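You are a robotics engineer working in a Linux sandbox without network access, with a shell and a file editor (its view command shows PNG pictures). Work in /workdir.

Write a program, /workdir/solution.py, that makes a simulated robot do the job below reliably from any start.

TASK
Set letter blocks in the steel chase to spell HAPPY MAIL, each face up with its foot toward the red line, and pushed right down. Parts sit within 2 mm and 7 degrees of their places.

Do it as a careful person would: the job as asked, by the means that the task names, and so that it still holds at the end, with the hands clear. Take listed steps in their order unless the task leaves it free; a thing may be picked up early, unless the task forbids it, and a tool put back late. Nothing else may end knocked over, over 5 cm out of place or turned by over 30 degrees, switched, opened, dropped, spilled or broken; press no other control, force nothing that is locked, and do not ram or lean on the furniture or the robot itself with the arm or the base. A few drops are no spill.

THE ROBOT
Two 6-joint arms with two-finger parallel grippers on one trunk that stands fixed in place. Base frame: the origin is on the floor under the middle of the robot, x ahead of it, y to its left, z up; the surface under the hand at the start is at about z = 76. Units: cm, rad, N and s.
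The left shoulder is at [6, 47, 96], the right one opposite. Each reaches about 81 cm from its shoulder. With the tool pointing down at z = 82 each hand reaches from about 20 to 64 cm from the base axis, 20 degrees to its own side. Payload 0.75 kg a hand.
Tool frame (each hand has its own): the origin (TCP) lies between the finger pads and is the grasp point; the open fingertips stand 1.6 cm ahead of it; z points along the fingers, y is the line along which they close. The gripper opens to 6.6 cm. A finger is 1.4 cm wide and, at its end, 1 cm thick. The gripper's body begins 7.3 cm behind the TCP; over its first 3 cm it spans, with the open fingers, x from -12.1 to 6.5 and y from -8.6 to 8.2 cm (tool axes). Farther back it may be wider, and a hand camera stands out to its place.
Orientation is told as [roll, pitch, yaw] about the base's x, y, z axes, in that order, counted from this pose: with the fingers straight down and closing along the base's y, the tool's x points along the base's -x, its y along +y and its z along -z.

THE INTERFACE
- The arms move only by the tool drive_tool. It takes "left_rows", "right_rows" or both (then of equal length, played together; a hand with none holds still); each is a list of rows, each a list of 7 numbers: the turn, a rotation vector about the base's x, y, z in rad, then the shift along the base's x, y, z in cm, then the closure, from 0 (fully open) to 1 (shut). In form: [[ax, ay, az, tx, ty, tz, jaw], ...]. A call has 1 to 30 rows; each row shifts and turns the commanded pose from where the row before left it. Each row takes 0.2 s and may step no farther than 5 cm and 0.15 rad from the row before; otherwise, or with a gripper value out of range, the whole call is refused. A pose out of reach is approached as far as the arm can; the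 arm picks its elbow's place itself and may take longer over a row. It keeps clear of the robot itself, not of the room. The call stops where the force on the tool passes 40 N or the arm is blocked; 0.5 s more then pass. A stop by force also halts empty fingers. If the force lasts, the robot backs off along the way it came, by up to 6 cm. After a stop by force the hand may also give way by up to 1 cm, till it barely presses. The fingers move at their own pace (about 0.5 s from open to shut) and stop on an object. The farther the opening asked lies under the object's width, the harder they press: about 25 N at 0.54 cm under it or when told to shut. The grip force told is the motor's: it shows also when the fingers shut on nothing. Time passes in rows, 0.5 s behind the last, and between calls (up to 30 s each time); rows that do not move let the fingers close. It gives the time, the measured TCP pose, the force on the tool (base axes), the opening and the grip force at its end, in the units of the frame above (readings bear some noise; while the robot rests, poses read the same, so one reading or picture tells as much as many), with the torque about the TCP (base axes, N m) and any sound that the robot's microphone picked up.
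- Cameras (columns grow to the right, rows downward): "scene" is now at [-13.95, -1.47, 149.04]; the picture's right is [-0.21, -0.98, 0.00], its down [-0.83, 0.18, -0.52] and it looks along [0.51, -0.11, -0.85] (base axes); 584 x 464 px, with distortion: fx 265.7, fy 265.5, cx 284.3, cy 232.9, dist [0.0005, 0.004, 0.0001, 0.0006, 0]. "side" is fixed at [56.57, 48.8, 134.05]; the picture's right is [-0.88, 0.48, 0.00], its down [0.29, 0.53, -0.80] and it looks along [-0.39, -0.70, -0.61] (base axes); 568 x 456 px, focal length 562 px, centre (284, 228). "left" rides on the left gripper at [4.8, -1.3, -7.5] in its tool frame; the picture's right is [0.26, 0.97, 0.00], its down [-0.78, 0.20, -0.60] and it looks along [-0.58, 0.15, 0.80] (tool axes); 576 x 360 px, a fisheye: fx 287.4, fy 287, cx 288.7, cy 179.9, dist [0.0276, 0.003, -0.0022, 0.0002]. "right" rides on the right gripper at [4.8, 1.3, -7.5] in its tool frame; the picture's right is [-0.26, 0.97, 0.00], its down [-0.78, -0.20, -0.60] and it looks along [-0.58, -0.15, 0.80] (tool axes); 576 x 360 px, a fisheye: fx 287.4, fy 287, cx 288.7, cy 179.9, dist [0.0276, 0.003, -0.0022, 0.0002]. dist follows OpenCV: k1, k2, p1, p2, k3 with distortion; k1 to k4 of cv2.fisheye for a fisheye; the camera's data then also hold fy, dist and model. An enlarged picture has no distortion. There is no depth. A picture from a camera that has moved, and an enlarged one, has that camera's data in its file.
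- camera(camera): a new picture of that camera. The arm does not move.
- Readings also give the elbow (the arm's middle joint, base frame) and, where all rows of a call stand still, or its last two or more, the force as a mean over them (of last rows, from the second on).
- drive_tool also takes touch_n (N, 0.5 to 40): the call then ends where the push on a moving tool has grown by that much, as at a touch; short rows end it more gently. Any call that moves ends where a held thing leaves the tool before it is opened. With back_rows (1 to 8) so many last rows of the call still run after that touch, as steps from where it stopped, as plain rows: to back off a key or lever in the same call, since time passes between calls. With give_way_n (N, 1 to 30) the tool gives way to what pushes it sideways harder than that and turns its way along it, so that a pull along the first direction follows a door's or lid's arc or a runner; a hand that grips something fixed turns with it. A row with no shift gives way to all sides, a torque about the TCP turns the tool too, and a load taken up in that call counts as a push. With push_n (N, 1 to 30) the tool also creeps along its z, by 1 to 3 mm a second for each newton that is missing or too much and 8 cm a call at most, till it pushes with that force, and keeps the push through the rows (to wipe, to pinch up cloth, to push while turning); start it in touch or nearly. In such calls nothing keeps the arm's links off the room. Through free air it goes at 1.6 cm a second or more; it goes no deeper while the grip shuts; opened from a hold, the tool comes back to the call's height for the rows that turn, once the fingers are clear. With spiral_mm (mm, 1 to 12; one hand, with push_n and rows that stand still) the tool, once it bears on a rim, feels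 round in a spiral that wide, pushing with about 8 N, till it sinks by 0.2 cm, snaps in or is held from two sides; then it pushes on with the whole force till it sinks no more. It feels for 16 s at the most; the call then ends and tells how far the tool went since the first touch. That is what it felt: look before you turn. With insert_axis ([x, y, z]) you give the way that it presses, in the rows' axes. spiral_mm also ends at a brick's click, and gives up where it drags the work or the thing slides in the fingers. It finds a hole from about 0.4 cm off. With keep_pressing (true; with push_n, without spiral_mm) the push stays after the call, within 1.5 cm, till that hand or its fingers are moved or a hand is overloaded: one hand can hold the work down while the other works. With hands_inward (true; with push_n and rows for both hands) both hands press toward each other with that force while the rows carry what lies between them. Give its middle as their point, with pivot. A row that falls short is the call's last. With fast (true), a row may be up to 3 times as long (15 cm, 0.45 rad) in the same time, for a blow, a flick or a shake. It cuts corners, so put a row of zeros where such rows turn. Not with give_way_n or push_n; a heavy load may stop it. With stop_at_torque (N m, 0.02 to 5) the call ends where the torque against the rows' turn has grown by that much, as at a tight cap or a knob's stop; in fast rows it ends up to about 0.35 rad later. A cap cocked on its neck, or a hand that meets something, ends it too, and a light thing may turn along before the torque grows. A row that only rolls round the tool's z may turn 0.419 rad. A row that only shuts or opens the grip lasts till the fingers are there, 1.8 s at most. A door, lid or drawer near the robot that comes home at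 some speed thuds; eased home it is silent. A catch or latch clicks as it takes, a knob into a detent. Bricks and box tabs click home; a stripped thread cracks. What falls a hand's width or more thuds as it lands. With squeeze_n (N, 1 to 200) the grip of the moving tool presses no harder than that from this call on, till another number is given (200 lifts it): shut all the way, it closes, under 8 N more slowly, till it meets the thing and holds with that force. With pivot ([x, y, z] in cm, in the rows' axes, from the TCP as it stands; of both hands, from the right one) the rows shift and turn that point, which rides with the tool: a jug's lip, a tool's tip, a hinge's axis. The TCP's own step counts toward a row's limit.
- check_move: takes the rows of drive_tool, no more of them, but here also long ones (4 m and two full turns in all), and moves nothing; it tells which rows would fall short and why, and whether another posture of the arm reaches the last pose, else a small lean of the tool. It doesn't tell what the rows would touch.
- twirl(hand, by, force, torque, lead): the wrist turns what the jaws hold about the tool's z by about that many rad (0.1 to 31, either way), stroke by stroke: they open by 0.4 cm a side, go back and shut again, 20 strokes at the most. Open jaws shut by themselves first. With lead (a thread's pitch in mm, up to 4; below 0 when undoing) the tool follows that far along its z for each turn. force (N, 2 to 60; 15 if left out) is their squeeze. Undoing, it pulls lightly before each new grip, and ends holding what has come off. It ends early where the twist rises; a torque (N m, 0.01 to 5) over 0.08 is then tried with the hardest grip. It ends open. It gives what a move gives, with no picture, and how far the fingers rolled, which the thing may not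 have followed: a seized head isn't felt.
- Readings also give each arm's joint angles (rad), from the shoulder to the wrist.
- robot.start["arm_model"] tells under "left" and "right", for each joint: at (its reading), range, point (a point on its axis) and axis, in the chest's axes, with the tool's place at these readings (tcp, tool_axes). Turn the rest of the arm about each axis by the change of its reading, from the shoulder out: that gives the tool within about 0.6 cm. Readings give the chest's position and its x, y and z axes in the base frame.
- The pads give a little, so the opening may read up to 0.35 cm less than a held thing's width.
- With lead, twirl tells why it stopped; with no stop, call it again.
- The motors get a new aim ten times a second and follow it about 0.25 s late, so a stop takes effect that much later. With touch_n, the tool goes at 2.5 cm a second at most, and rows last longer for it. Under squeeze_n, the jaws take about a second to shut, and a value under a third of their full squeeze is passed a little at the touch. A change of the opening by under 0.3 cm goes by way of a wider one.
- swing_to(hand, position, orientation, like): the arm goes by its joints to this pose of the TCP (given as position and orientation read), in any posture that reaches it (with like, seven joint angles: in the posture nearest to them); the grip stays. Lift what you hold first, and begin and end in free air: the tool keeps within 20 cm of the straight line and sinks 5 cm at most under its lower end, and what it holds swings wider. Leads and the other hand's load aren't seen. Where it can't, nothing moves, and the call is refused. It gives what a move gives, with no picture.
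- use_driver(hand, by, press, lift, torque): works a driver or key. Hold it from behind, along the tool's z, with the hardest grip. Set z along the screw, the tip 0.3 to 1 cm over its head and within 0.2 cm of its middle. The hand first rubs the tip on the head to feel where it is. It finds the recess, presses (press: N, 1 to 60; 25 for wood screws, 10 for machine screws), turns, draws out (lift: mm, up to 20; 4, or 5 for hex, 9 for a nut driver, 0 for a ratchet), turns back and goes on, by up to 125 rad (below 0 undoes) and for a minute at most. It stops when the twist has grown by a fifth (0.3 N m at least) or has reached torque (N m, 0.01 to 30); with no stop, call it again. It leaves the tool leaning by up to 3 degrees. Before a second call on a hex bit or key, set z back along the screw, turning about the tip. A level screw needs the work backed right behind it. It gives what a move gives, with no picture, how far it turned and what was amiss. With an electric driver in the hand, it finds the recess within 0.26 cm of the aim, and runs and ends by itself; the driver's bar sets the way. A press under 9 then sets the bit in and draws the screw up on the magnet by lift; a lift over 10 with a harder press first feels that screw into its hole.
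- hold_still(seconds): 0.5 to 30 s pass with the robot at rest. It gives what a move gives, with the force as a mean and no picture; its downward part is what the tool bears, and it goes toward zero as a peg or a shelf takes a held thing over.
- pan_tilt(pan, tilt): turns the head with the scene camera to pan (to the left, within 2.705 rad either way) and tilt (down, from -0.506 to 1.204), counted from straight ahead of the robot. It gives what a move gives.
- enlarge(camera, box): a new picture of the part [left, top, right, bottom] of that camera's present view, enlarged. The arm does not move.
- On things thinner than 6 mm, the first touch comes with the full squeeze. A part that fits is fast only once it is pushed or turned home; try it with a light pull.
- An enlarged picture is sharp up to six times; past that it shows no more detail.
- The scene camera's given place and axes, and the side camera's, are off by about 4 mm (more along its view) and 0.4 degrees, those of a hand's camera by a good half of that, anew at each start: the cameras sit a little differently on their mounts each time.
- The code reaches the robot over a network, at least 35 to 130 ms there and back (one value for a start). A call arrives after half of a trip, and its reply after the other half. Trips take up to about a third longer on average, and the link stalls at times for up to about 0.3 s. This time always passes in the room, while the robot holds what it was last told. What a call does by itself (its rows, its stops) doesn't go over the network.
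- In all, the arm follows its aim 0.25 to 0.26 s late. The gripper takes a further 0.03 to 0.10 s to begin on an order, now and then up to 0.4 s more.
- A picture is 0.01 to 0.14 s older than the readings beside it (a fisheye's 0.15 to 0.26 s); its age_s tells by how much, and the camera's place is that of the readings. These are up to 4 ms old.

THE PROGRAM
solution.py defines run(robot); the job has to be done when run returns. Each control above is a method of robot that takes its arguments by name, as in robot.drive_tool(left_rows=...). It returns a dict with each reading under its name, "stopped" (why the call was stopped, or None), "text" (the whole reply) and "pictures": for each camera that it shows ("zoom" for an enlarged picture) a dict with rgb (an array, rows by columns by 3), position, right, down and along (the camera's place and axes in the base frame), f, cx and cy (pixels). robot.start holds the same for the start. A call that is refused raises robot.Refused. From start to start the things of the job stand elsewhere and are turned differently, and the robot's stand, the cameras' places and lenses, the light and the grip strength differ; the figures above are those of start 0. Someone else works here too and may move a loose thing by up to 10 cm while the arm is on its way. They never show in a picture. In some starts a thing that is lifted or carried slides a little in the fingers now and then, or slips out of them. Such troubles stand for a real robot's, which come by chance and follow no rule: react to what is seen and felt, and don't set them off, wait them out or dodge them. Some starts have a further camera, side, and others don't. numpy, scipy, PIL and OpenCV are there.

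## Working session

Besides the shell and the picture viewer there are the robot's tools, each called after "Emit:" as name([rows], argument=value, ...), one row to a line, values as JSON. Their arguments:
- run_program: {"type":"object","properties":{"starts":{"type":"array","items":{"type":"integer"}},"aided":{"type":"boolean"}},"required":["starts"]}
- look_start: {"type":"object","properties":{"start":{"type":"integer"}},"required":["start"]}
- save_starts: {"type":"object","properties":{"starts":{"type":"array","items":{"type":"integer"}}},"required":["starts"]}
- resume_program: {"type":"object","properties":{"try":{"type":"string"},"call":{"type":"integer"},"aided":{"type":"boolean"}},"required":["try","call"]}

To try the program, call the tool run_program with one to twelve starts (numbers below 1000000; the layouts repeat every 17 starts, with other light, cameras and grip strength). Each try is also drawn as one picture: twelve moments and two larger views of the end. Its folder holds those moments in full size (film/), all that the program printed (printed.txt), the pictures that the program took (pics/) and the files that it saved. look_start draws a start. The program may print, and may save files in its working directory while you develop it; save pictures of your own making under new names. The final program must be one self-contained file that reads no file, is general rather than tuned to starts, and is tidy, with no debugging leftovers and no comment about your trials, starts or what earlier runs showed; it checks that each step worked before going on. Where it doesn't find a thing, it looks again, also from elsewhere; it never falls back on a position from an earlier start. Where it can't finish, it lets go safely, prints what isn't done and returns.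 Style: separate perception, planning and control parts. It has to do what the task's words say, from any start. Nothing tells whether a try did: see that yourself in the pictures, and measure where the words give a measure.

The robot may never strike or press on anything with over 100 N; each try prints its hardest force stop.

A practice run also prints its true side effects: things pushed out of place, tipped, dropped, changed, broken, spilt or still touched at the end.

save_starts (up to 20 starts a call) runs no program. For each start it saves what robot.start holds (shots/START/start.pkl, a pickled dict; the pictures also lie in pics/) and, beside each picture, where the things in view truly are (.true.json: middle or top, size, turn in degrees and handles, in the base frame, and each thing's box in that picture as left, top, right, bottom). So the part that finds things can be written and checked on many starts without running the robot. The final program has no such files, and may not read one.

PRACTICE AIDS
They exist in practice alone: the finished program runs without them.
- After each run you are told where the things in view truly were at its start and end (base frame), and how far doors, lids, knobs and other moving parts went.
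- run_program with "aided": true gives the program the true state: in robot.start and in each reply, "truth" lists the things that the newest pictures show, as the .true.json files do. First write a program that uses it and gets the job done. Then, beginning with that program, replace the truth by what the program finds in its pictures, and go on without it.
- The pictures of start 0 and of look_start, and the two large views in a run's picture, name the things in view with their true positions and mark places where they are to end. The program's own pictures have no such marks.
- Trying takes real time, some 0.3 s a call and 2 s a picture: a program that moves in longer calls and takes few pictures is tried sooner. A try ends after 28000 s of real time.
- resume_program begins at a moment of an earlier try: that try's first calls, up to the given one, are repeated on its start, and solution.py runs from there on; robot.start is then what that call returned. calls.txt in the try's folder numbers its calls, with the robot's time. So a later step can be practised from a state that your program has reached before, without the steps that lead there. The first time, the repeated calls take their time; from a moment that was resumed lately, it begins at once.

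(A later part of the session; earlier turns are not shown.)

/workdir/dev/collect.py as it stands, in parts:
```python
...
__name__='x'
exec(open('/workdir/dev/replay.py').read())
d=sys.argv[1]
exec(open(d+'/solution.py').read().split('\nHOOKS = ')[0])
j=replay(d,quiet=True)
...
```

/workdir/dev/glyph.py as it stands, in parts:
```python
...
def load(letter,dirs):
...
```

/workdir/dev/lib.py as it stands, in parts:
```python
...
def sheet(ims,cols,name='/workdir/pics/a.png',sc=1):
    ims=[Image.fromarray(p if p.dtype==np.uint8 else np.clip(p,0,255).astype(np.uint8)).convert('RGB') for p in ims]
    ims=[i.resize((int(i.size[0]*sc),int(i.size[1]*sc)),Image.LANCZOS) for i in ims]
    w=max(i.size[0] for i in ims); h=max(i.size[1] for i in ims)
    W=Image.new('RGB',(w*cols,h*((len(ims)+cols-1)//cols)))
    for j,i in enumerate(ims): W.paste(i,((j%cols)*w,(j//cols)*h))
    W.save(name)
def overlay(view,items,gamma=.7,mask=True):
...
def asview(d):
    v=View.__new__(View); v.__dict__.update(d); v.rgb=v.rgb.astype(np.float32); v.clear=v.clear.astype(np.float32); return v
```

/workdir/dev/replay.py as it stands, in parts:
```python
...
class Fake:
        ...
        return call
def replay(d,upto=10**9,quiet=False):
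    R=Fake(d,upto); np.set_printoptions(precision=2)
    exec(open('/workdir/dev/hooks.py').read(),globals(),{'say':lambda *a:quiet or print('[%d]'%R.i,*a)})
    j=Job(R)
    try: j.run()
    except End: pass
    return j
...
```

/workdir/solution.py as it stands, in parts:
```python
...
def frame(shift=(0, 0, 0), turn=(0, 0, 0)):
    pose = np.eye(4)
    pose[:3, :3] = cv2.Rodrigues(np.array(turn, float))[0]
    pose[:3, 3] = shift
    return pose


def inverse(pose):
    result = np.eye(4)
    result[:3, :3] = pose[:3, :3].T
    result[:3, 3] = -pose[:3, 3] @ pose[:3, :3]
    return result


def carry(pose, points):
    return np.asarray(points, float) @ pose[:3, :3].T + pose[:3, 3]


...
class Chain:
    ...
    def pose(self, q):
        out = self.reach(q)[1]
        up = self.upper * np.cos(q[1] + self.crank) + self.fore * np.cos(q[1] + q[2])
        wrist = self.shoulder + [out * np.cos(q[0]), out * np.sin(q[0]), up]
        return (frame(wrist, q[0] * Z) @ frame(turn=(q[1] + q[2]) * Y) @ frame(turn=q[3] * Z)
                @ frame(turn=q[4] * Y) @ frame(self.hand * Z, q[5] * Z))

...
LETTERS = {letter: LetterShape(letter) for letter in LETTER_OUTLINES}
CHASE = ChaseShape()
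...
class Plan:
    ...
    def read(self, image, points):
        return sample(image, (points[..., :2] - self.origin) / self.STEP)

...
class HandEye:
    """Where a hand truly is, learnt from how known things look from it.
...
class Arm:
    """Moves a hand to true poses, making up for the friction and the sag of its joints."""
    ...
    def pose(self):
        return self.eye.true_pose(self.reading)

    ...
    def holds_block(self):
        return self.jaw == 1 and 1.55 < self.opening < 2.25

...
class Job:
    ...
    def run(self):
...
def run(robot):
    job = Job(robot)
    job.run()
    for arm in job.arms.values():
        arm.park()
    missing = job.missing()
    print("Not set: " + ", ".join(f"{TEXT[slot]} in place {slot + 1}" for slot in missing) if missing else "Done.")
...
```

```bash
cd /workdir && python3 - <<'E'
import pickle,json,glob
for d in ('runs/012_start0','runs/012_start5','runs/012_start14'):
  s,c=pickle.load(open(d+'/log.pkl','rb')); print(d)
  last={}
  for i,(n,k,r) in enumerate(c):
    for t in r.get('truth',[]):
        if ('block' in t['name'] and t['centre'][0]<36 and abs(t['centre'][1])<24) or 'chase' in t['name']:
            key=(t['name'],tuple(t['centre']),t['yaw'],t['tilt'],tuple(t['foot_top_z']))
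            if key not in last and t['centre'][2]<78.7: last[key]=1; print(i+1,n,*key)
E
```

```text
runs/012_start0
1 swing_to steel chase (29.2, -9.0, 76.7) -90.0 0 (76.0, 77.4)
32 drive_tool letter h block (29.6, 1.7, 78.6) -90.0 1 (77.4, 79.8)
38 drive_tool letter h block (29.8, 2.0, 78.3) -90.0 4 (77.1, 79.6)
38 drive_tool steel chase (29.2, -9.0, 76.7) -90.0 0 (76.0, 77.5)
51 drive_tool letter h block (30.2, 2.2, 78.6) -90.0 0 (77.4, 79.8)
62 drive_tool letter h block (29.8, 2.0, 78.0) -90.0 1 (76.8, 79.2)
79 drive_tool letter h block (29.8, 2.0, 77.7) -90.0 0 (76.5, 78.9)
107 drive_tool letter a block (29.8, -0.5, 77.7) -90.0 1 (76.5, 78.9)
109 drive_tool letter a block (29.8, -0.5, 77.7) -90.0 0 (76.5, 78.9)
128 drive_tool letter p block (29.8, -2.9, 77.7) -90.0 0 (76.5, 78.9)
156 drive_tool letter p block (29.8, -5.3, 77.7) -90.0 1 (76.5, 78.9)
158 drive_tool letter p block (29.8, -5.3, 77.7) -90.0 0 (76.5, 78.9)
179 drive_tool letter y block (29.8, -7.7, 77.7) -90.0 0 (76.5, 78.9)
209 drive_tool letter m block (29.9, -12.7, 78.5) -90.0 1 (77.3, 79.7)
210 drive_tool letter m block (29.8, -12.7, 77.9) -90.0 1 (76.7, 79.1)
211 drive_tool letter m block (29.8, -12.7, 77.7) -90.0 0 (76.5, 78.9)
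232 drive_tool letter a block (29.8, -15.1, 77.7) -90.0 0 (76.5, 78.9)
233 drive_tool letter a block (29.8, -15.1, 77.7) -90.0 1 (76.5, 78.9)
261 drive_tool letter i block (29.8, -17.5, 78.0) -91.0 0 (76.9, 79.2)
262 drive_tool letter h block (29.8, 1.9, 77.7) -91.0 0 (76.5, 78.9)
262 drive_tool letter a block (29.7, -15.2, 77.7) -91.0 0 (76.5, 78.9)
262 drive_tool letter p block (29.7, -5.4, 77.7) -90.0 0 (76.5, 78.9)
262 drive_tool letter p block (29.8, -3.0, 77.7) -90.0 0 (76.5, 78.9)
262 drive_tool letter y block (29.8, -7.9, 77.7) -90.0 0 (76.5, 78.9)
262 drive_tool letter m block (29.7, -12.8, 77.7) -90.0 0 (76.5, 78.9)
262 drive_tool letter a block (29.8, -0.6, 77.7) -90.0 0 (76.5, 78.9)
262 drive_tool steel chase (29.1, -9.1, 76.7) -90.0 0 (76.0, 77.4)
300 drive_tool letter i block (29.6, -17.7, 77.8) -91.0 1 (76.6, 79.0)
301 drive_tool letter i block (29.7, -17.7, 77.8) -91.0 1 (76.6, 79.0)
302 drive_tool letter p block (29.8, -5.4, 77.7) -90.0 0 (76.5, 78.9)
302 drive_tool letter i block (29.7, -17.7, 77.7) -90.0 0 (76.5, 78.9)
333 drive_tool letter h block (29.8, 1.9, 77.7) -90.0 0 (76.5, 78.9)
335 drive_tool letter h block (29.8, 1.9, 77.7) -90.0 2 (76.5, 78.9)
342 drive_tool letter l block (27.3, 2.4, 78.6) -91.0 0 (77.4, 79.8)
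356 drive_tool letter h block (29.8, 1.9, 77.7) -91.0 1 (76.5, 78.9)
357 drive_tool letter h block (29.7, 1.9, 77.8) -91.0 7 (76.5, 79.1)
357 drive_tool letter l block (27.5, 2.4, 78.6) -92.0 1 (77.4, 79.8)
368 drive_tool letter l block (29.7, -20.1, 77.7) -90.0 1 (76.5, 78.9)
370 drive_tool letter l block (29.7, -20.1, 77.7) -91.0 0 (76.5, 78.9)
runs/012_start5
1 swing_to steel chase (34.2, 1.0, 76.7) -90.0 0 (76.0, 77.4)
41 drive_tool letter h block (34.8, 12.0, 77.9) -90.0 0 (76.7, 79.0)
43 drive_tool letter h block (34.8, 12.0, 77.7) -90.0 0 (76.5, 78.9)
68 drive_tool letter a block (34.8, 9.5, 77.7) -91.0 0 (76.5, 78.9)
70 drive_tool letter a block (34.8, 9.5, 77.7) -90.0 0 (76.5, 78.9)
98 drive_tool letter p block (34.8, 7.1, 77.7) -90.0 0 (76.5, 78.9)
142 drive_tool letter p block (32.3, 4.7, 78.6) 180.0 0 (77.4, 79.8)
143 drive_tool letter p block (32.3, 4.8, 78.6) 180.0 0 (77.4, 79.8)
144 drive_tool letter p block (32.4, 4.8, 78.6) 180.0 0 (77.4, 79.8)
162 drive_tool letter p block (32.3, 4.9, 78.6) 180.0 0 (77.4, 79.8)
177 drive_tool letter p block (34.9, 4.4, 78.6) -90.0 3 (77.3, 79.8)
198 drive_tool letter p block (34.8, 4.7, 77.9) -90.0 1 (76.7, 79.1)
199 drive_tool letter p block (34.8, 4.6, 77.9) -91.0 0 (76.7, 79.1)
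200 drive_tool letter p block (34.8, 4.7, 77.7) -91.0 0 (76.5, 78.9)
230 drive_tool letter y block (34.8, 2.2, 77.7) -90.0 0 (76.5, 78.9)
271 drive_tool letter m block (32.4, -0.3, 78.6) -90.0 1 (77.4, 79.8)
273 drive_tool letter m block (32.4, -0.3, 78.6) -90.0 0 (77.4, 79.8)
285 drive_tool letter m block (32.2, -0.3, 78.6) -90.0 0 (77.4, 79.8)
297 drive_tool letter m block (34.8, -2.7, 77.7) -90.0 0 (76.5, 78.9)
327 drive_tool letter a block (34.8, -5.1, 78.2) -90.0 22 (76.8, 79.7)
328 drive_tool letter a block (34.8, -5.1, 78.2) -90.0 23 (76.7, 79.7)
329 drive_tool letter a block (34.8, -5.1, 78.0) -90.0 34 (76.5, 79.6)
329 drive_tool letter m block (34.8, -2.6, 77.7) -90.0 0 (76.5, 78.9)
runs/012_start14
1 swing_to steel chase (29.2, -9.0, 76.7) -90.0 0 (76.0, 77.4)
41 drive_tool letter h block (29.8, 2.0, 77.7) -90.0 0 (76.5, 78.9)
41 drive_tool steel chase (29.2, -9.0, 76.7) -90.0 0 (76.0, 77.5)
42 drive_tool letter h block (29.8, 2.1, 77.8) -90.0 0 (76.7, 79.0)
83 drive_tool letter a block (30.0, -1.1, 78.6) -90.0 1 (77.4, 79.8)
93 drive_tool letter a block (29.9, -1.1, 78.6) -90.0 1 (77.4, 79.8)
108 drive_tool letter a block (30.0, -1.2, 78.6) -91.0 2 (77.4, 79.8)
121 drive_tool letter a block (29.7, -0.6, 78.5) -91.0 1 (77.3, 79.7)
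175 drive_tool letter a block (29.8, -0.4, 77.7) -90.0 0 (76.5, 78.9)
210 drive_tool letter p block (29.8, -2.8, 78.2) -91.0 21 (76.7, 79.7)
212 drive_tool letter p block (29.8, -2.7, 78.1) -90.0 26 (76.6, 79.6)
234 drive_tool letter a block (29.8, -0.4, 77.7) -90.0 1 (76.5, 78.9)
234 drive_tool letter p block (29.8, -2.7, 78.1) -90.0 27 (76.6, 79.6)
236 drive_tool letter a block (29.8, -0.4, 77.8) -90.0 5 (76.5, 79.1)
236 drive_tool letter p block (29.8, -2.7, 78.0) -90.0 31 (76.5, 79.5)
242 drive_tool letter a block (29.8, -0.4, 77.8) -90.0 5 (76.5, 79.0)
244 drive_tool letter p block (29.8, -2.7, 78.0) -90.0 30 (76.5, 79.5)
246 drive_tool letter a block (29.8, -0.3, 77.8) -90.0 9 (76.5, 79.1)
246 drive_tool letter p block (29.8, -2.6, 78.0) -91.0 34 (76.5, 79.5)
247 drive_tool letter a block (29.8, -0.3, 77.9) -90.0 11 (76.5, 79.2)
247 drive_tool letter p block (29.8, -2.6, 78.0) -91.0 35 (76.5, 79.5)
248 drive_tool letter a block (29.8, -0.3, 77.9) -90.0 10 (76.6, 79.2)
248 drive_tool letter p block (29.8, -2.7, 78.0) -91.0 31 (76.5, 79.5)
249 drive_tool letter a block (29.8, -0.3, 77.9) -90.0 9 (76.6, 79.2)
252 drive_tool letter a block (29.8, -0.3, 77.9) -90.0 8 (76.6, 79.2)
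253 drive_tool letter a block (29.8, -0.4, 77.8) -90.0 6 (76.5, 79.1)
254 drive_tool letter a block (29.8, -0.4, 77.8) -90.0 7 (76.5, 79.1)
255 drive_tool letter p block (29.9, -3.5, 78.5) -88.0 16 (77.1, 79.9)
256 enlarge letter p block (29.9, -3.5, 78.5) -88.0 15 (77.1, 79.9)
257 drive_tool letter p block (29.8, -2.9, 77.9) -90.0 61 (76.5, 79.4)
```

```bash
cd /workdir && awk -F'[][]' '$2>=44 && $2<=264' runs/012_start14/diag.txt | cut -c1-150 | grep -v "hold change" | grep -v "^.*    go .*\] $" | sed 's/ sd \[.*//; s/ trim.*//'
```

```text
[45]    fit H match 0.97 sup 0.99 d [-0.8   0.34  2.95 -1.28 -1.88  0.  ]
[45]   block moved [-0.21  0.09  2.75 -0.59 -0.93  0.  ]
[47]    fit Finge match 0.95 sup 1.00 d [-1.87  2.71  3.19 -0.   -0.    0.  ]
[48]   opening 6.6 6.62
[50]    fit Chase match 0.98 sup 1.00 d [ 3.55 -2.53 -0.43 -2.79 -0.02  0.42]
[52]    fit Chase match 0.97 sup 1.00 d [-1.87 -0.72 -1.39 -0.78  0.26 -0.27]
[54]    fit Chase match 0.96 sup 1.00 d [-0.31 -0.1   1.15 -0.24 -0.26  0.02]
[54] CALIB left [-0.33 -0.23 -0.01  1.47 -0.32 -0.4  -0.03  0.03 -0.24  0.26 -0.2  -0.05 -0.01  0.02 -0.   -0.06 -0.05]
[54] TRANSFER A left Grip(quarter=2, lean=np.float64(0.0), depth=1.05, opening=3.0) 1 0.1 [44.32  7.48 78.7 ]
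[58]   opening 3.0 2.98
[59]    fit A match 0.98 sup 0.88 d [0.04 0.18 0.99 0.12 0.11 0.62]
[59]   block moved [-0.05  0.14  0.02  0.    0.    0.6 ]
[68]   settled 0.75 mm
[69]     go l [44.28  7.83 79.29] off mm [-0.53  1.04 -2.03] deg [0.49 0.42 0.01] CONTACT
[70]   opening 0 1.92
[74]    fit A match 0.97 sup 0.85 d [ 0.94 -0.34  2.25  0.36 -1.06  0.15]
[74]    fit Chase match 0.82 sup 0.82 d [ 3.54 -0.39 -0.48  1.58 -0.17  0.2 ]
[76]   settled 0.20 mm
[77]    fit A match 0.97 sup 0.85 d [ 0.04  0.01  0.08  0.03  0.03 -0.1 ]
[77]    fit Chase match 0.77 sup 0.82 d [0.3  0.73 0.29 0.95 0.16 0.02]
[82]   settled 0.16 mm
[83]     go l [29.94  0.42 78.41] off mm [ 1.51 -2.36 16.21] deg [-0.75 -0.65 -0.19] CONTACT
[85]    fit A match 0.96 sup 0.85 d [-0.05  0.07  0.1  -0.7  -0.04  0.11]
[85]    fit Chase match 0.78 sup 0.80 d [ 0.57 -0.35  1.65  0.77 -0.04 -0.02]
[90]   settled 0.16 mm
[91]    fit A match 0.97 sup 0.86 d [ 0.05  0.02  0.11  0.12  0.09 -0.15]
[91]    fit Chase match 0.77 sup 0.87 d [ 0.47  0.02  1.09  0.82 -0.08 -0.01]
[92]   settled 0.29 mm
[93]     go l [29.92  0.42 78.39] off mm [ 0.82 -2.25 14.28] deg [-0.9  -0.29 -0.1 ] CONTACT
[95]    fit A match 0.97 sup 0.86 d [-0.06  0.01 -0.05 -0.35 -0.08  0.14]
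[95]    fit Chase match 0.79 sup 0.96 d [-0.25 -0.52 -1.36  1.47  0.53 -0.13]
[98]   settled 0.66 mm
[99]    fit A match 0.97 sup 0.86 d [ 0.05  0.01  0.08  0.05  0.04 -0.09]
[99]    fit Chase match 0.78 sup 0.95 d [ 1.25  0.95 -0.04  0.89 -0.07  0.12]
[107]   settled 0.70 mm
[108]     go l [29.92  0.42 78.39] off mm [ 1.23 -3.27 13.88] deg [-0.79 -0.3  -0.09] CONTACT
[110]    fit A match 0.96 sup 0.85 d [-0.49  0.01  0.72 -0.36 -1.36  0.28]
[110]    fit Chase match 0.75 sup 0.97 d [-0.81 -0.57 -0.02  1.08  0.15 -0.02]
[111]   settled 0.87 mm
[112]    fit A match 0.96 sup 0.85 d [ 0.1   0.01  0.13  0.16  0.1  -0.25]
[112]    fit Chase match 0.80 sup 0.78 d [-0.02 -0.27 -1.9   2.31  0.54 -0.16]
[120]   settled 0.46 mm
[121]     go l [29.92  0.37 78.31] off mm [-0.47  0.49 11.73] deg [ 0.22  0.08 -0.3 ] CONTACT
[126]     go l [44.28  7.83 79.29] off mm [-0.27  0.32  0.2 ] deg [-0.05 -0.06 -0.16] CONTACT
[127]   opening 3.0 2.99
[135] SURVEY chase [29.3 -8.6 77.4] placed {0: 'H'} loose ITOYLMAPPESR
[135] TRANSFER A right Grip(quarter=2, lean=np.float64(0.0), depth=1.05, opening=3.0) 1 0.0 [ 38.92 -19.36  78.7 ]
[138]   opening 3.0 2.97
[139]    fit A match 0.21 sup 0.00 d [ 0.32  0.03 -0.12 -0.01  0.06 -0.11]
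[140]   opening 3.0 2.97
[148] SURVEY chase [29.3 -8.6 77.4] placed {0: 'H'} loose TIOAYMLPPESR
[148] TRANSFER A right Grip(quarter=2, lean=np.float64(0.0), depth=1.05, opening=3.0) 1 0.0 [ 37.76 -24.8   78.7 ]
[151]   opening 3.0 2.97
[152]    fit A match 0.97 sup 0.99 d [-2.42 -0.32 -0.82  1.83  0.37  0.18]
[152]   block moved [-0.71 -0.15 -0.01  0.    0.    0.16]
[157]   settled 0.39 mm
[158]     go r [ 38.18 -24.77  79.29] off mm [-0.83 -0.1   0.21] deg [-0.1   0.02  0.34] CONTACT
[159]   opening 0 1.85
[163]    fit A match 0.96 sup 0.82 d [-0.54 -0.01  0.62 -0.41 -0.57  0.17]
[163]    fit Chase match 0.87 sup 1.00 d [ 0.81 -3.12 -0.65  0.55 -0.17 -0.25]
[165]   settled 0.60 mm
[166]    fit A match 0.96 sup 0.83 d [-0.04  0.01 -0.05  0.02 -0.04  0.05]
[166]    fit Chase match 0.76 sup 0.89 d [-0.59  2.36  2.43 -0.24 -0.32  0.16]
[174]   settled 1.14 mm
[175]     go r [29.9   0.26 78.59] off mm [-1.09  0.86  8.12] deg [0.41 0.04 0.04] CONTACT
[176]     go r [29.79  0.35 79.4 ] off mm [-0.11  0.12  0.02] deg [ 0.   -0.11  0.06] CONTACT
[177]   opening 3.0 2.99
[179]    fit A match 0.97 sup 0.88 d [-0.42 -1.49  2.61  0.25 -0.41 -0.13]
[179]   block moved [-0.14 -0.49  2.45  0.1  -0.2  -0.12]
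[179] TRANSFER P right Grip(quarter=2, lean=np.float64(0.0), depth=1.05, opening=3.0) 2 0.0 [38.92 -2.96 78.7 ]
[183]   opening 3.0 2.99
[184]    fit P match 0.99 sup 0.98 d [ 0.67 -1.07  0.58  0.07 -0.47  1.12]
[184]   block moved [ 0.37 -0.59  0.01  0.    0.    1.09]
[193]   settled 0.43 mm
[194]     go r [38.6  -3.   79.29] off mm [-0.59 -1.34 -3.2 ] deg [-0.1   0.01  0.07] CONTACT
[195]   opening 0 1.89
[199]    fit P match 0.98 sup 0.88 d [ 0.41  0.01  4.18 -0.14 -0.67  0.42]
[199]    fit Chase match 0.88 sup 1.00 d [ 0.47 -1.4  -1.79  0.65 -0.16 -0.23]
[200]   settled 0.96 mm
[201]    fit P match 0.98 sup 0.88 d [ 0.14 -0.04  0.24 -0.02  0.26  0.16]
[201]    fit Chase match 0.80 sup 1.00 d [-0.35  0.22  0.45  1.01 -0.06  0.1 ]
[209]   settled 1.40 mm
[210]     go r [29.91 -2.07 78.2 ] off mm [ 0.77  2.85 10.49] deg [ 0.78 -0.29  0.06] CONTACT
[211]     go r [29.98 -1.79 79.25] off mm [-0.21  0.19 -0.01] deg [0.11 0.06 0.12] CONTACT
[212]   opening 3.0 2.98
[214]    fit P match 0.30 sup 0.08 d [-0.78 -0.56 11.01  0.32 -0.78  0.45]
[221] SURVEY chase [29.3 -8.5 77.4] placed {1: 'A', 0: 'H'} loose ITYOLMPESRP
[221] TRANSFER P right Grip(quarter=2, lean=np.float64(0.0), depth=1.05, opening=2.6) 2 0.4 [ 42.88 -17.68  78.7 ]
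[224]   opening 2.6 2.6
[225]    fit P match 0.99 sup 1.00 d [-1.58 -0.12  0.23  1.09 -0.09  0.29]
[225]   block moved [-0.69 -0.06  0.01  0.    0.    0.28]
[229]   settled 0.53 mm
[230]     go r [ 43.29 -17.6   79.29] off mm [ 0.47  0.59 -0.4 ] deg [ 0.04 -0.09 -0.18] CONTACT
[231]   opening 0 1.9
[235]    fit P match 0.98 sup 0.86 d [ 0.24 -0.01  1.39  0.04 -0.52  0.08]
[235]    fit Chase match 0.76 sup 0.88 d [ 1.11 -0.91 -2.3   0.87  0.07 -0.06]
[244]   settled 6.37 mm
[245]    fit P match 0.92 sup 0.88 d [ -1.89   0.08   3.66  -0.55 -16.16  -0.1 ]
[245]    fit Chase match 0.67 sup 0.88 d [ 0.04  0.1   1.65 -2.13 -1.28  0.07]
[253]   settled 5.41 mm
[254]     go r [29.89 -2.23 78.18] off mm [ 2.68 10.03 28.66] deg [ 3.28 -1.22 -0.71] CONTACT
[256]    fit P match 0.37 sup 0.38 d [-5.1   0.2   3.08  0.08  3.28 -0.13]
[260]     go r [ 43.29 -17.6   79.29] off mm [ 1.07 -2.76 -3.72] deg [-0.5   0.41 -0.18] CONTACT
[261]   opening 2.6 2.61
```

View /workdir/start0/pics/000_side.png

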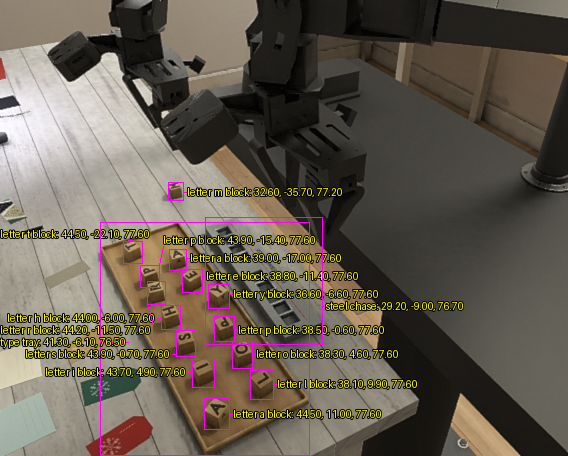

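```bash
cd /workdir && cat > dev/belief.py <<'E'
# replay with the run's own solution.py; believed vs true held block pose relative to the chase
import sys,pickle,glob,os
import numpy as np
from PIL import Image
d=sys.argv[1]
src=open(d+'/solution.py').read().split('HOOKS = ')[0]
exec(src)
exec(open('/workdir/dev/replay.py').read().split('\n',1)[1].split('def replay')[0])
R=Fake(d); j=Job(R); state={}; rows=[]
np.set_printoptions(precision=1,suppress=True,linewidth=200,sign=' ')
mh=HandEye.measure_hold
def measure_hold(e,view,letter,hold):
    r=mh(e,view,letter,hold); state.update(hold=r,letter=letter,eye=e); return r
HandEye.measure_hold=measure_hold
def report(tag):
    if state.get('hold') is None: return
    arm=[a for a in j.arms.values() if a.eye is state['eye']][0]
    if not arm.holds_block(): state.clear(); return
    tr=R.calls[R.i-1][2].get('truth',[])
    b=inverse(j.scene.chase)@arm.pose@inverse(state['hold'])@frame((0,0,-1.166))
    ch=[t for t in tr if 'chase' in t['name']]
    if not ch: return
    C=frame((*ch[0]['centre'][:2],77.43),np.radians(ch[0]['yaw'])*Z)
    c=[(np.linalg.norm(carry(inverse(C),t['centre'])-b[:3,3]),t) for t in tr if t['name']=='letter %s block'%state['letter'].lower()]
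    if not c: return
    t=min(c,key=lambda x:x[0])[1]; p=carry(inverse(C),t['centre'])
    print(R.i,tag,arm.side[0],state['letter'],'z %.1f'%(p[2]-1.166),'true-believed mm',(p-b[:3,3])*10,'tilt',t['tilt'],'%.0f'%np.degrees(np.arccos(b[2,2])),'F',np.array(R.calls[R.i-1][2].get(arm.side+'_force',[])),flush=True)
go=Arm.go
def go2(a,*x,**k): go(a,*x,**k); report('go  ' if k.get('free',True) else 'PUSH')
Arm.go=go2
fc=Job.find_chase
def fc2(*x,**k): fc(*x,**k); report('LOOK')
Job.find_chase=fc2
try: j.run()
except End: pass
E
(time python3 dev/belief.py runs/012_start14 > /tmp/b14.txt) 2>&1 | grep real & python3 dev/belief.py runs/012_start0 > /tmp/b0.txt; wait; grep -v "go  " /tmp/b14.txt; grep -v "go  " /tmp/b0.txt
```

```text
real	1m2.314s
30 LOOK r H z 2.2 true-believed mm [ 1.2  0.5 -2.4] tilt 1 1 F []
32 LOOK r H z 0.5 true-believed mm [ 2.   0.7 -1.8] tilt 0 0 F []
41 PUSH r H z -0.9 true-believed mm [ 2.   0.3 -1.2] tilt 0 0 F [-1.2 -1.1 15.3]
42 PUSH r H z -0.8 true-believed mm [ 1.1  0.4 -1.6] tilt 0 0 F [ -6.2 -11.4  -1.8]
74 LOOK l A z 2.2 true-believed mm [ 3.1  0.4  0.2] tilt 1 1 F []
77 LOOK l A z 0.7 true-believed mm [ 3.8  0.9  0.4] tilt 1 0 F []
83 PUSH l A z 0.0 true-believed mm [ 4.2  0.3  0.6] tilt 1 1 F [-2.   4.3 21.1]
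85 LOOK l A z 1.6 true-believed mm [ 4.1  0.1  1.6] tilt 0 1 F []
91 LOOK l A z 0.8 true-believed mm [ 4.2  1.   2.6] tilt 1 0 F []
93 PUSH l A z 0.0 true-believed mm [ 4.3  0.1  2.5] tilt 1 1 F [-4.1  8.5 19. ]
95 LOOK l A z 1.8 true-believed mm [ 4.1  0.3  1.6] tilt 0 0 F []
99 LOOK l A z 0.8 true-believed mm [ 5.4  0.4  2. ] tilt 1 1 F []
108 PUSH l A z 0.0 true-believed mm [ 4.3  0.7  2.9] tilt 2 1 F [ 1.5 -3.9 22.1]
110 LOOK l A z 2.0 true-believed mm [ 4.   0.1  2.2] tilt 1 2 F []
112 LOOK l A z 0.8 true-believed mm [ 4.2  0.4  1.1] tilt 1 0 F []
121 PUSH l A z -0.1 true-believed mm [ 2.3 -0.5  4.1] tilt 1 0 F [-12.8  25.2  18.1]
Looking again: A did not go down
Looking again: A is not where it was
163 LOOK r A z 1.7 true-believed mm [ 1.  -1.1 -2. ] tilt 0 1 F []
166 LOOK r A z 0.4 true-believed mm [ 0.6  0.7 -0. ] tilt 1 0 F []
175 PUSH r A z -0.9 true-believed mm [ 0.7  1.1 -0.2] tilt 0 0 F [-3.4 -8.5 14.5]
176 PUSH r A z -0.9 true-believed mm [ 0.8  1.2 -0.3] tilt 0 0 F [ 1.6  1.8  1.4]
199 LOOK r P z 2.2 true-believed mm [ 1.1 -1.4 -1.9] tilt 0 1 F []
201 LOOK r P z 0.3 true-believed mm [ 0.8 -1.1 -2.3] tilt 0 0 F []
210 PUSH r P z -0.4 true-believed mm [ 2.3 -0.8  2.4] tilt 21 1 F [-3.2 -2.2 16.5]
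211 PUSH r P z -0.4 true-believed mm [ 2.5 -0.6  2.4] tilt 21 1 F [ 3.9  5.7  0.8]
Looking again: P is not where it was put
235 LOOK r P z 2.0 true-believed mm [ 1.2 -0.8 -3. ] tilt 0 1 F []
245 LOOK r P z 1.9 true-believed mm [ 0.3 -0.9 -3. ] tilt 14 14 F []
254 PUSH r P z 1.7 true-believed mm [ 2.  -0.9  5.3] tilt 26 4 F [-9.3 -5.8 30. ]
Looking again: P is not in the fingers as it was
31 LOOK r H z 2.1 true-believed mm [ 0.8  1.1 -1.6] tilt 0 1 F []
34 LOOK r H z 0.4 true-believed mm [ 0.5  0.9 -0.7] tilt 1 1 F []
38 PUSH r H z -0.3 true-believed mm [ 2.1  0.5  2.7] tilt 4 0 F [-0.6 -0.2 12. ]
40 LOOK r H z 1.7 true-believed mm [ 0.4  0.8 -0.1] tilt 4 4 F []
42 LOOK r H z 0.8 true-believed mm [ 0.2  1.7  0.1] tilt 0 0 F []
51 PUSH r H z 0.0 true-believed mm [ 1.   1.5  0.5] tilt 0 1 F [-3.1 -7.5 19.7]
53 LOOK r H z 1.5 true-believed mm [ 1.4  0.8  0.9] tilt 1 1 F []
57 LOOK r H z 0.6 true-believed mm [ 0.7  1.1 -1.4] tilt 1 1 F []
62 PUSH r H z -0.6 true-believed mm [ 1.5  0.6 -0.5] tilt 1 0 F [  0.1   1.   20.6]
64 LOOK r H z 1.4 true-believed mm [ 0.7  1.   0. ] tilt 1 0 F []
68 LOOK r H z 0.7 true-believed mm [ 0.5  0.8  0. ] tilt 1 0 F []
77 PUSH r H z -0.6 true-believed mm [ 1.2  0.6  0.2] tilt 1 0 F [-1.7 -3.6 18.3]
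78 PUSH r H z -0.6 true-believed mm [ 1.1  0.7 -0.1] tilt 1 0 F [  7.1  14.5   1.8]
103 LOOK l A z 2.1 true-believed mm [ 0.4  0.6 -0.2] tilt 1 0 F []
105 LOOK l A z 0.7 true-believed mm [ 0.1  0.9 -0.1] tilt 1 0 F []
107 PUSH l A z -0.9 true-believed mm [ 0.2  0.6 -0.3] tilt 1 0 F [-1.3  1.7 16.1]
108 PUSH l A z -0.9 true-believed mm [ 0.4  0.7 -0.6] tilt 1 0 F [-4.3  9.9  0.6]
124 LOOK r P z 2.1 true-believed mm [-0.9 -0.6  0.4] tilt 0 1 F []
126 LOOK r P z 0.6 true-believed mm [ 0.4 -0.7 -1.1] tilt 1 0 F []
128 PUSH r P z -0.9 true-believed mm [ 1.  -1.1 -0.8] tilt 0 0 F [-0.6 -3.  14.7]
129 PUSH r P z -0.9 true-believed mm [ 1.1 -1.1 -1.1] tilt 0 0 F [-0.4 -1.3 -0.7]
146 LOOK r P z 2.0 true-believed mm [ 0.9 -0.9 -2.3] tilt 1 1 F []
148 LOOK r P z 0.5 true-believed mm [ 1.5 -1.4 -1.8] tilt 0 0 F []
156 PUSH r P z -0.9 true-believed mm [ 1.4 -1.4 -1.4] tilt 1 1 F [  2.2   3.9  18.4]
157 PUSH r P z -0.9 true-believed mm [ 1.3 -1.3 -1.8] tilt 1 1 F [-0.6 -0.4 -1.5]
175 LOOK r Y z 2.1 true-believed mm [ 1.4 -1.7 -2.7] tilt 0 0 F []
178 LOOK r Y z 0.4 true-believed mm [ 1.1 -0.2 -1.3] tilt 0 0 F []
179 PUSH r Y z -0.9 true-believed mm [ 1.5 -1.1 -1.2] tilt 0 1 F [-0.1 -2.  18. ]
180 PUSH r Y z -0.9 true-believed mm [ 1.4 -1.1 -1.4] tilt 0 1 F [-0.9 -2.6  0.7]
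204 LOOK r M z 1.8 true-believed mm [ 1.5  0.9 -0.9] tilt 0 0 F []
206 LOOK r M z 0.6 true-believed mm [ 0.7  1.4 -0.5] tilt 0 0 F []
209 PUSH r M z -0.1 true-believed mm [ 1.8  0.9  5.3] tilt 1 1 F [-3.9  0.6 20. ]
210 PUSH r M z -0.7 true-believed mm [ 2.3  1.1  5.3] tilt 1 1 F [ 3.3  7.5 -6.6]
225 LOOK r A z 2.0 true-believed mm [ 1.1 -1.5 -2.3] tilt 0 1 F []
227 LOOK r A z 0.4 true-believed mm [ 1.5 -1.3 -2.2] tilt 1 0 F []
232 PUSH r A z -0.9 true-believed mm [ 1.7 -1.  -1.1] tilt 0 1 F [-0.4 -0.6 21.2]
233 PUSH r A z -0.9 true-believed mm [ 1.8 -1.2 -1.3] tilt 1 1 F [ 0.2  4.3  3.6]
256 LOOK r I z 2.5 true-believed mm [ 0.5 -2.1 -4.8] tilt 0 0 F []
259 LOOK r I z 0.1 true-believed mm [ 1.1 -0.4 -1.6] tilt 0 0 F []
Looking again: the right hand was stopped: stopped in row 7 (right hand): the force on the tool passed its limit at 46 N (the readings are from after the stop); the commanded pose is now the measured one
295 LOOK r I z 2.4 true-believed mm [ 1.7 -3.7 -4.7] tilt 1 1 F []
297 LOOK r I z 0.3 true-believed mm [ 1.  -1.5 -1.6] tilt 0 0 F []
300 PUSH r I z -0.8 true-believed mm [ 1.4 -2.4 -1. ] tilt 1 1 F [ -4.9 -13.2  29.3]
301 PUSH r I z -0.8 true-believed mm [ 1.4 -1.3 -1.3] tilt 1 1 F [-1.4 -2.4  6.4]
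325 LOOK l L z 2.0 true-believed mm [-5.1  1.  -0.5] tilt 0 1 F []
331 LOOK l L z 0.6 true-believed mm [-5.5  0.8 -0. ] tilt 1 0 F []
340 PUSH l L z 0.4 true-believed mm [-5.3  0.8  0.5] tilt 1 0 F [-5.4 10.5 12.2]
341 PUSH l L z 0.4 true-believed mm [-5.3  0.6  0.2] tilt 1 0 F [-2.2  2.7  3.9]
361 LOOK r L z 1.9 true-believed mm [ 1.6 -1.6 -3.1] tilt 0 0 F []
364 LOOK r L z 0.5 true-believed mm [ 1.6 -1.4 -1.3] tilt 0 0 F []
368 PUSH r L z -0.9 true-believed mm [ 1.1 -1.7 -0.5] tilt 1 1 F [-3.9 -4.7 22.9]
369 PUSH r L z -0.9 true-believed mm [ 1.  -1.7 -0.7] tilt 1 1 F [-1.5 -1.   3.8]
Looking again: no block can be taken to its pocket
Looking again: no block can be taken to its pocket
Looking again: no block can be taken to its pocket
```

```bash
cd /workdir && cat > dev/fits.py <<'E'
# python3 dev/fits.py runs/X  -> caches all fits (view, shape name, prior, sighting, call no, truth) in runs/X/fits.pkl, using the run's own code
import sys,pickle,glob,os
import numpy as np
from PIL import Image
d=sys.argv[1]
exec(open(d+'/solution.py').read().split('HOOKS = ')[0])
exec(open('/workdir/dev/replay.py').read().split('\n',1)[1].split('def replay')[0])
R=Fake(d); j=Job(R); out=[]
f0=fit
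def fit(view,shape,prior,spread,*a):
    r=f0(view,shape,prior,spread,*a)
    n=([k for k,v in LETTERS.items() if v is shape] or [type(shape).__name__])[0]
    v=dict(view.__dict__); v['rgb']=view.__dict__.setdefault('_u8',view.rgb.astype(np.uint8)); v['clear']=view.clear.astype(np.uint8); v.pop('_u8',None)
    side='left' if R.calls[R.i-1][1].get('camera')=='left' else 'right'
    out.append(dict(call=R.i,name=n,view=v,prior=prior,spread=spread,pose=r.pose,info=r.information,support=r.support,side=side,mount=j.eyes[side].mount,told=j.eyes[side].told_mount,truth=R.calls[R.i-1][2].get('truth'),opening=j.arms[side].opening,held=j.arms[side].holds_block()))
    return r
try: j.run()
except End: pass
pickle.dump(out,open(d+'/fits.pkl','wb'))
E
python3 dev/fits.py runs/012_start14 >/dev/null & python3 dev/fits.py runs/012_start0 >/dev/null; wait
python3 - <<'E'
exec(open('/workdir/dev/lib.py').read())
F=pickle.load(open('runs/012_start14/fits.pkl','rb'))
def sh(n): return CHASE if n=='ChaseShape' else LETTERS[n]
ims=[]
for c in (77,32):
    fs=[f for f in F if f['call']==c]; v=asview(fs[-1]['view'])
    ims.append(overlay(v,[(sh(f['name']),f['pose']) for f in fs],gamma=.55))
print(ims[0].shape); sheet(ims,1,sc=1.6)
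E
```

```text
(576, 576, 3)
```

View /workdir/pics/a.png

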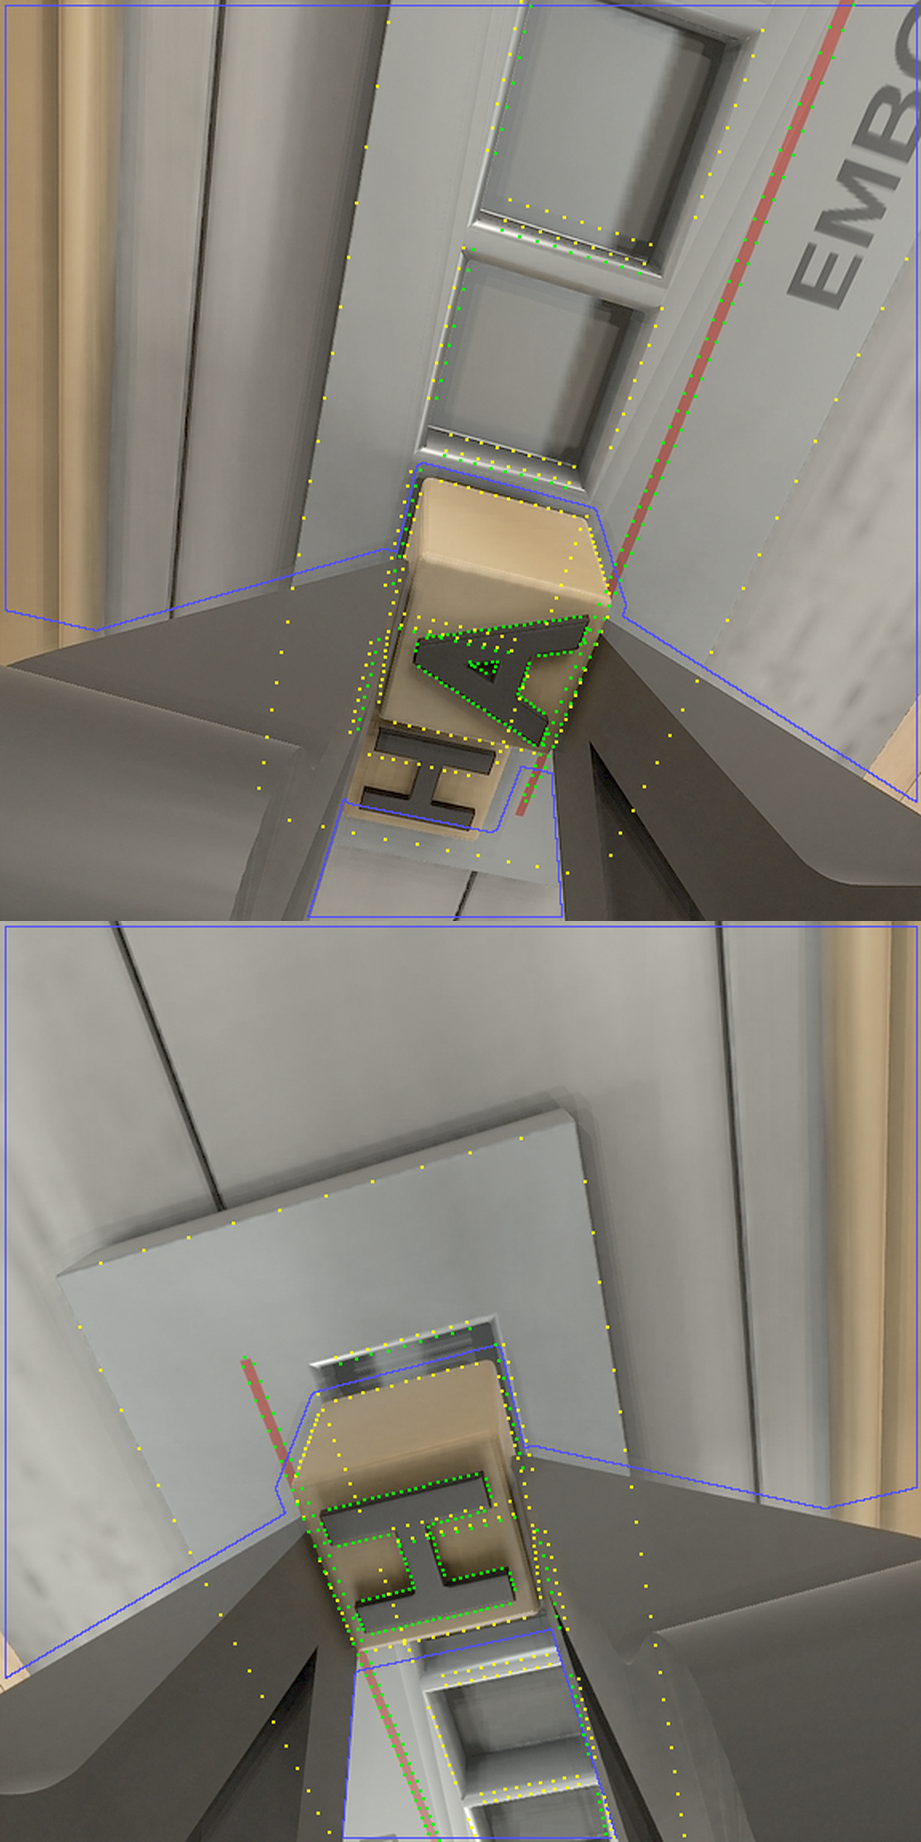

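```bash
cd /workdir && python3 dev/fits.py runs/012_start5 >/dev/null; python3 - <<'E'
exec(open('/workdir/dev/lib.py').read())
ims=[]
for d,cs in (('012_start14',(77,166,201)),('012_start0',(105,126,206)),('012_start5',(66,))):
    F=pickle.load(open('runs/%s/fits.pkl'%d,'rb'))
    print([(f['call'],f['name'][:2]) for f in F if f['name']=='ChaseShape'])
    for c in cs:
        fs=[f for f in F if f['call']==c]
        if not fs: continue
        v=asview(fs[-1]['view']); im=v.rgb[20:400,130:510]
        lo,hi=np.percentile(im,[1,99.7]); ims.append(255*np.clip((im-lo)/(hi-lo),0,1)**.75)
sheet(ims[:6],3,sc=1.6)
E
```

```text
[(10, 'Ch'), (12, 'Ch'), (14, 'Ch'), (30, 'Ch'), (32, 'Ch'), (50, 'Ch'), (52, 'Ch'), (54, 'Ch'), (74, 'Ch'), (77, 'Ch'), (85, 'Ch'), (91, 'Ch'), (95, 'Ch'), (99, 'Ch'), (110, 'Ch'), (112, 'Ch'), (163, 'Ch'), (166, 'Ch'), (199, 'Ch'), (201, 'Ch'), (235, 'Ch'), (245, 'Ch')]
[(10, 'Ch'), (12, 'Ch'), (14, 'Ch'), (31, 'Ch'), (34, 'Ch'), (40, 'Ch'), (42, 'Ch'), (53, 'Ch'), (57, 'Ch'), (64, 'Ch'), (68, 'Ch'), (86, 'Ch'), (88, 'Ch'), (90, 'Ch'), (103, 'Ch'), (105, 'Ch'), (124, 'Ch'), (126, 'Ch'), (146, 'Ch'), (148, 'Ch'), (175, 'Ch'), (178, 'Ch'), (204, 'Ch'), (206, 'Ch'), (225, 'Ch'), (227, 'Ch'), (256, 'Ch'), (259, 'Ch'), (295, 'Ch'), (297, 'Ch'), (325, 'Ch'), (331, 'Ch'), (361, 'Ch'), (364, 'Ch')]
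[(10, 'Ch'), (12, 'Ch'), (14, 'Ch'), (37, 'Ch'), (39, 'Ch'), (58, 'Ch'), (61, 'Ch'), (94, 'Ch'), (96, 'Ch'), (107, 'Ch'), (109, 'Ch'), (111, 'Ch'), (134, 'Ch'), (136, 'Ch'), (166, 'Ch'), (168, 'Ch'), (179, 'Ch'), (189, 'Ch'), (217, 'Ch'), (221, 'Ch'), (263, 'Ch'), (266, 'Ch'), (289, 'Ch'), (291, 'Ch'), (315, 'Ch'), (318, 'Ch')]
```

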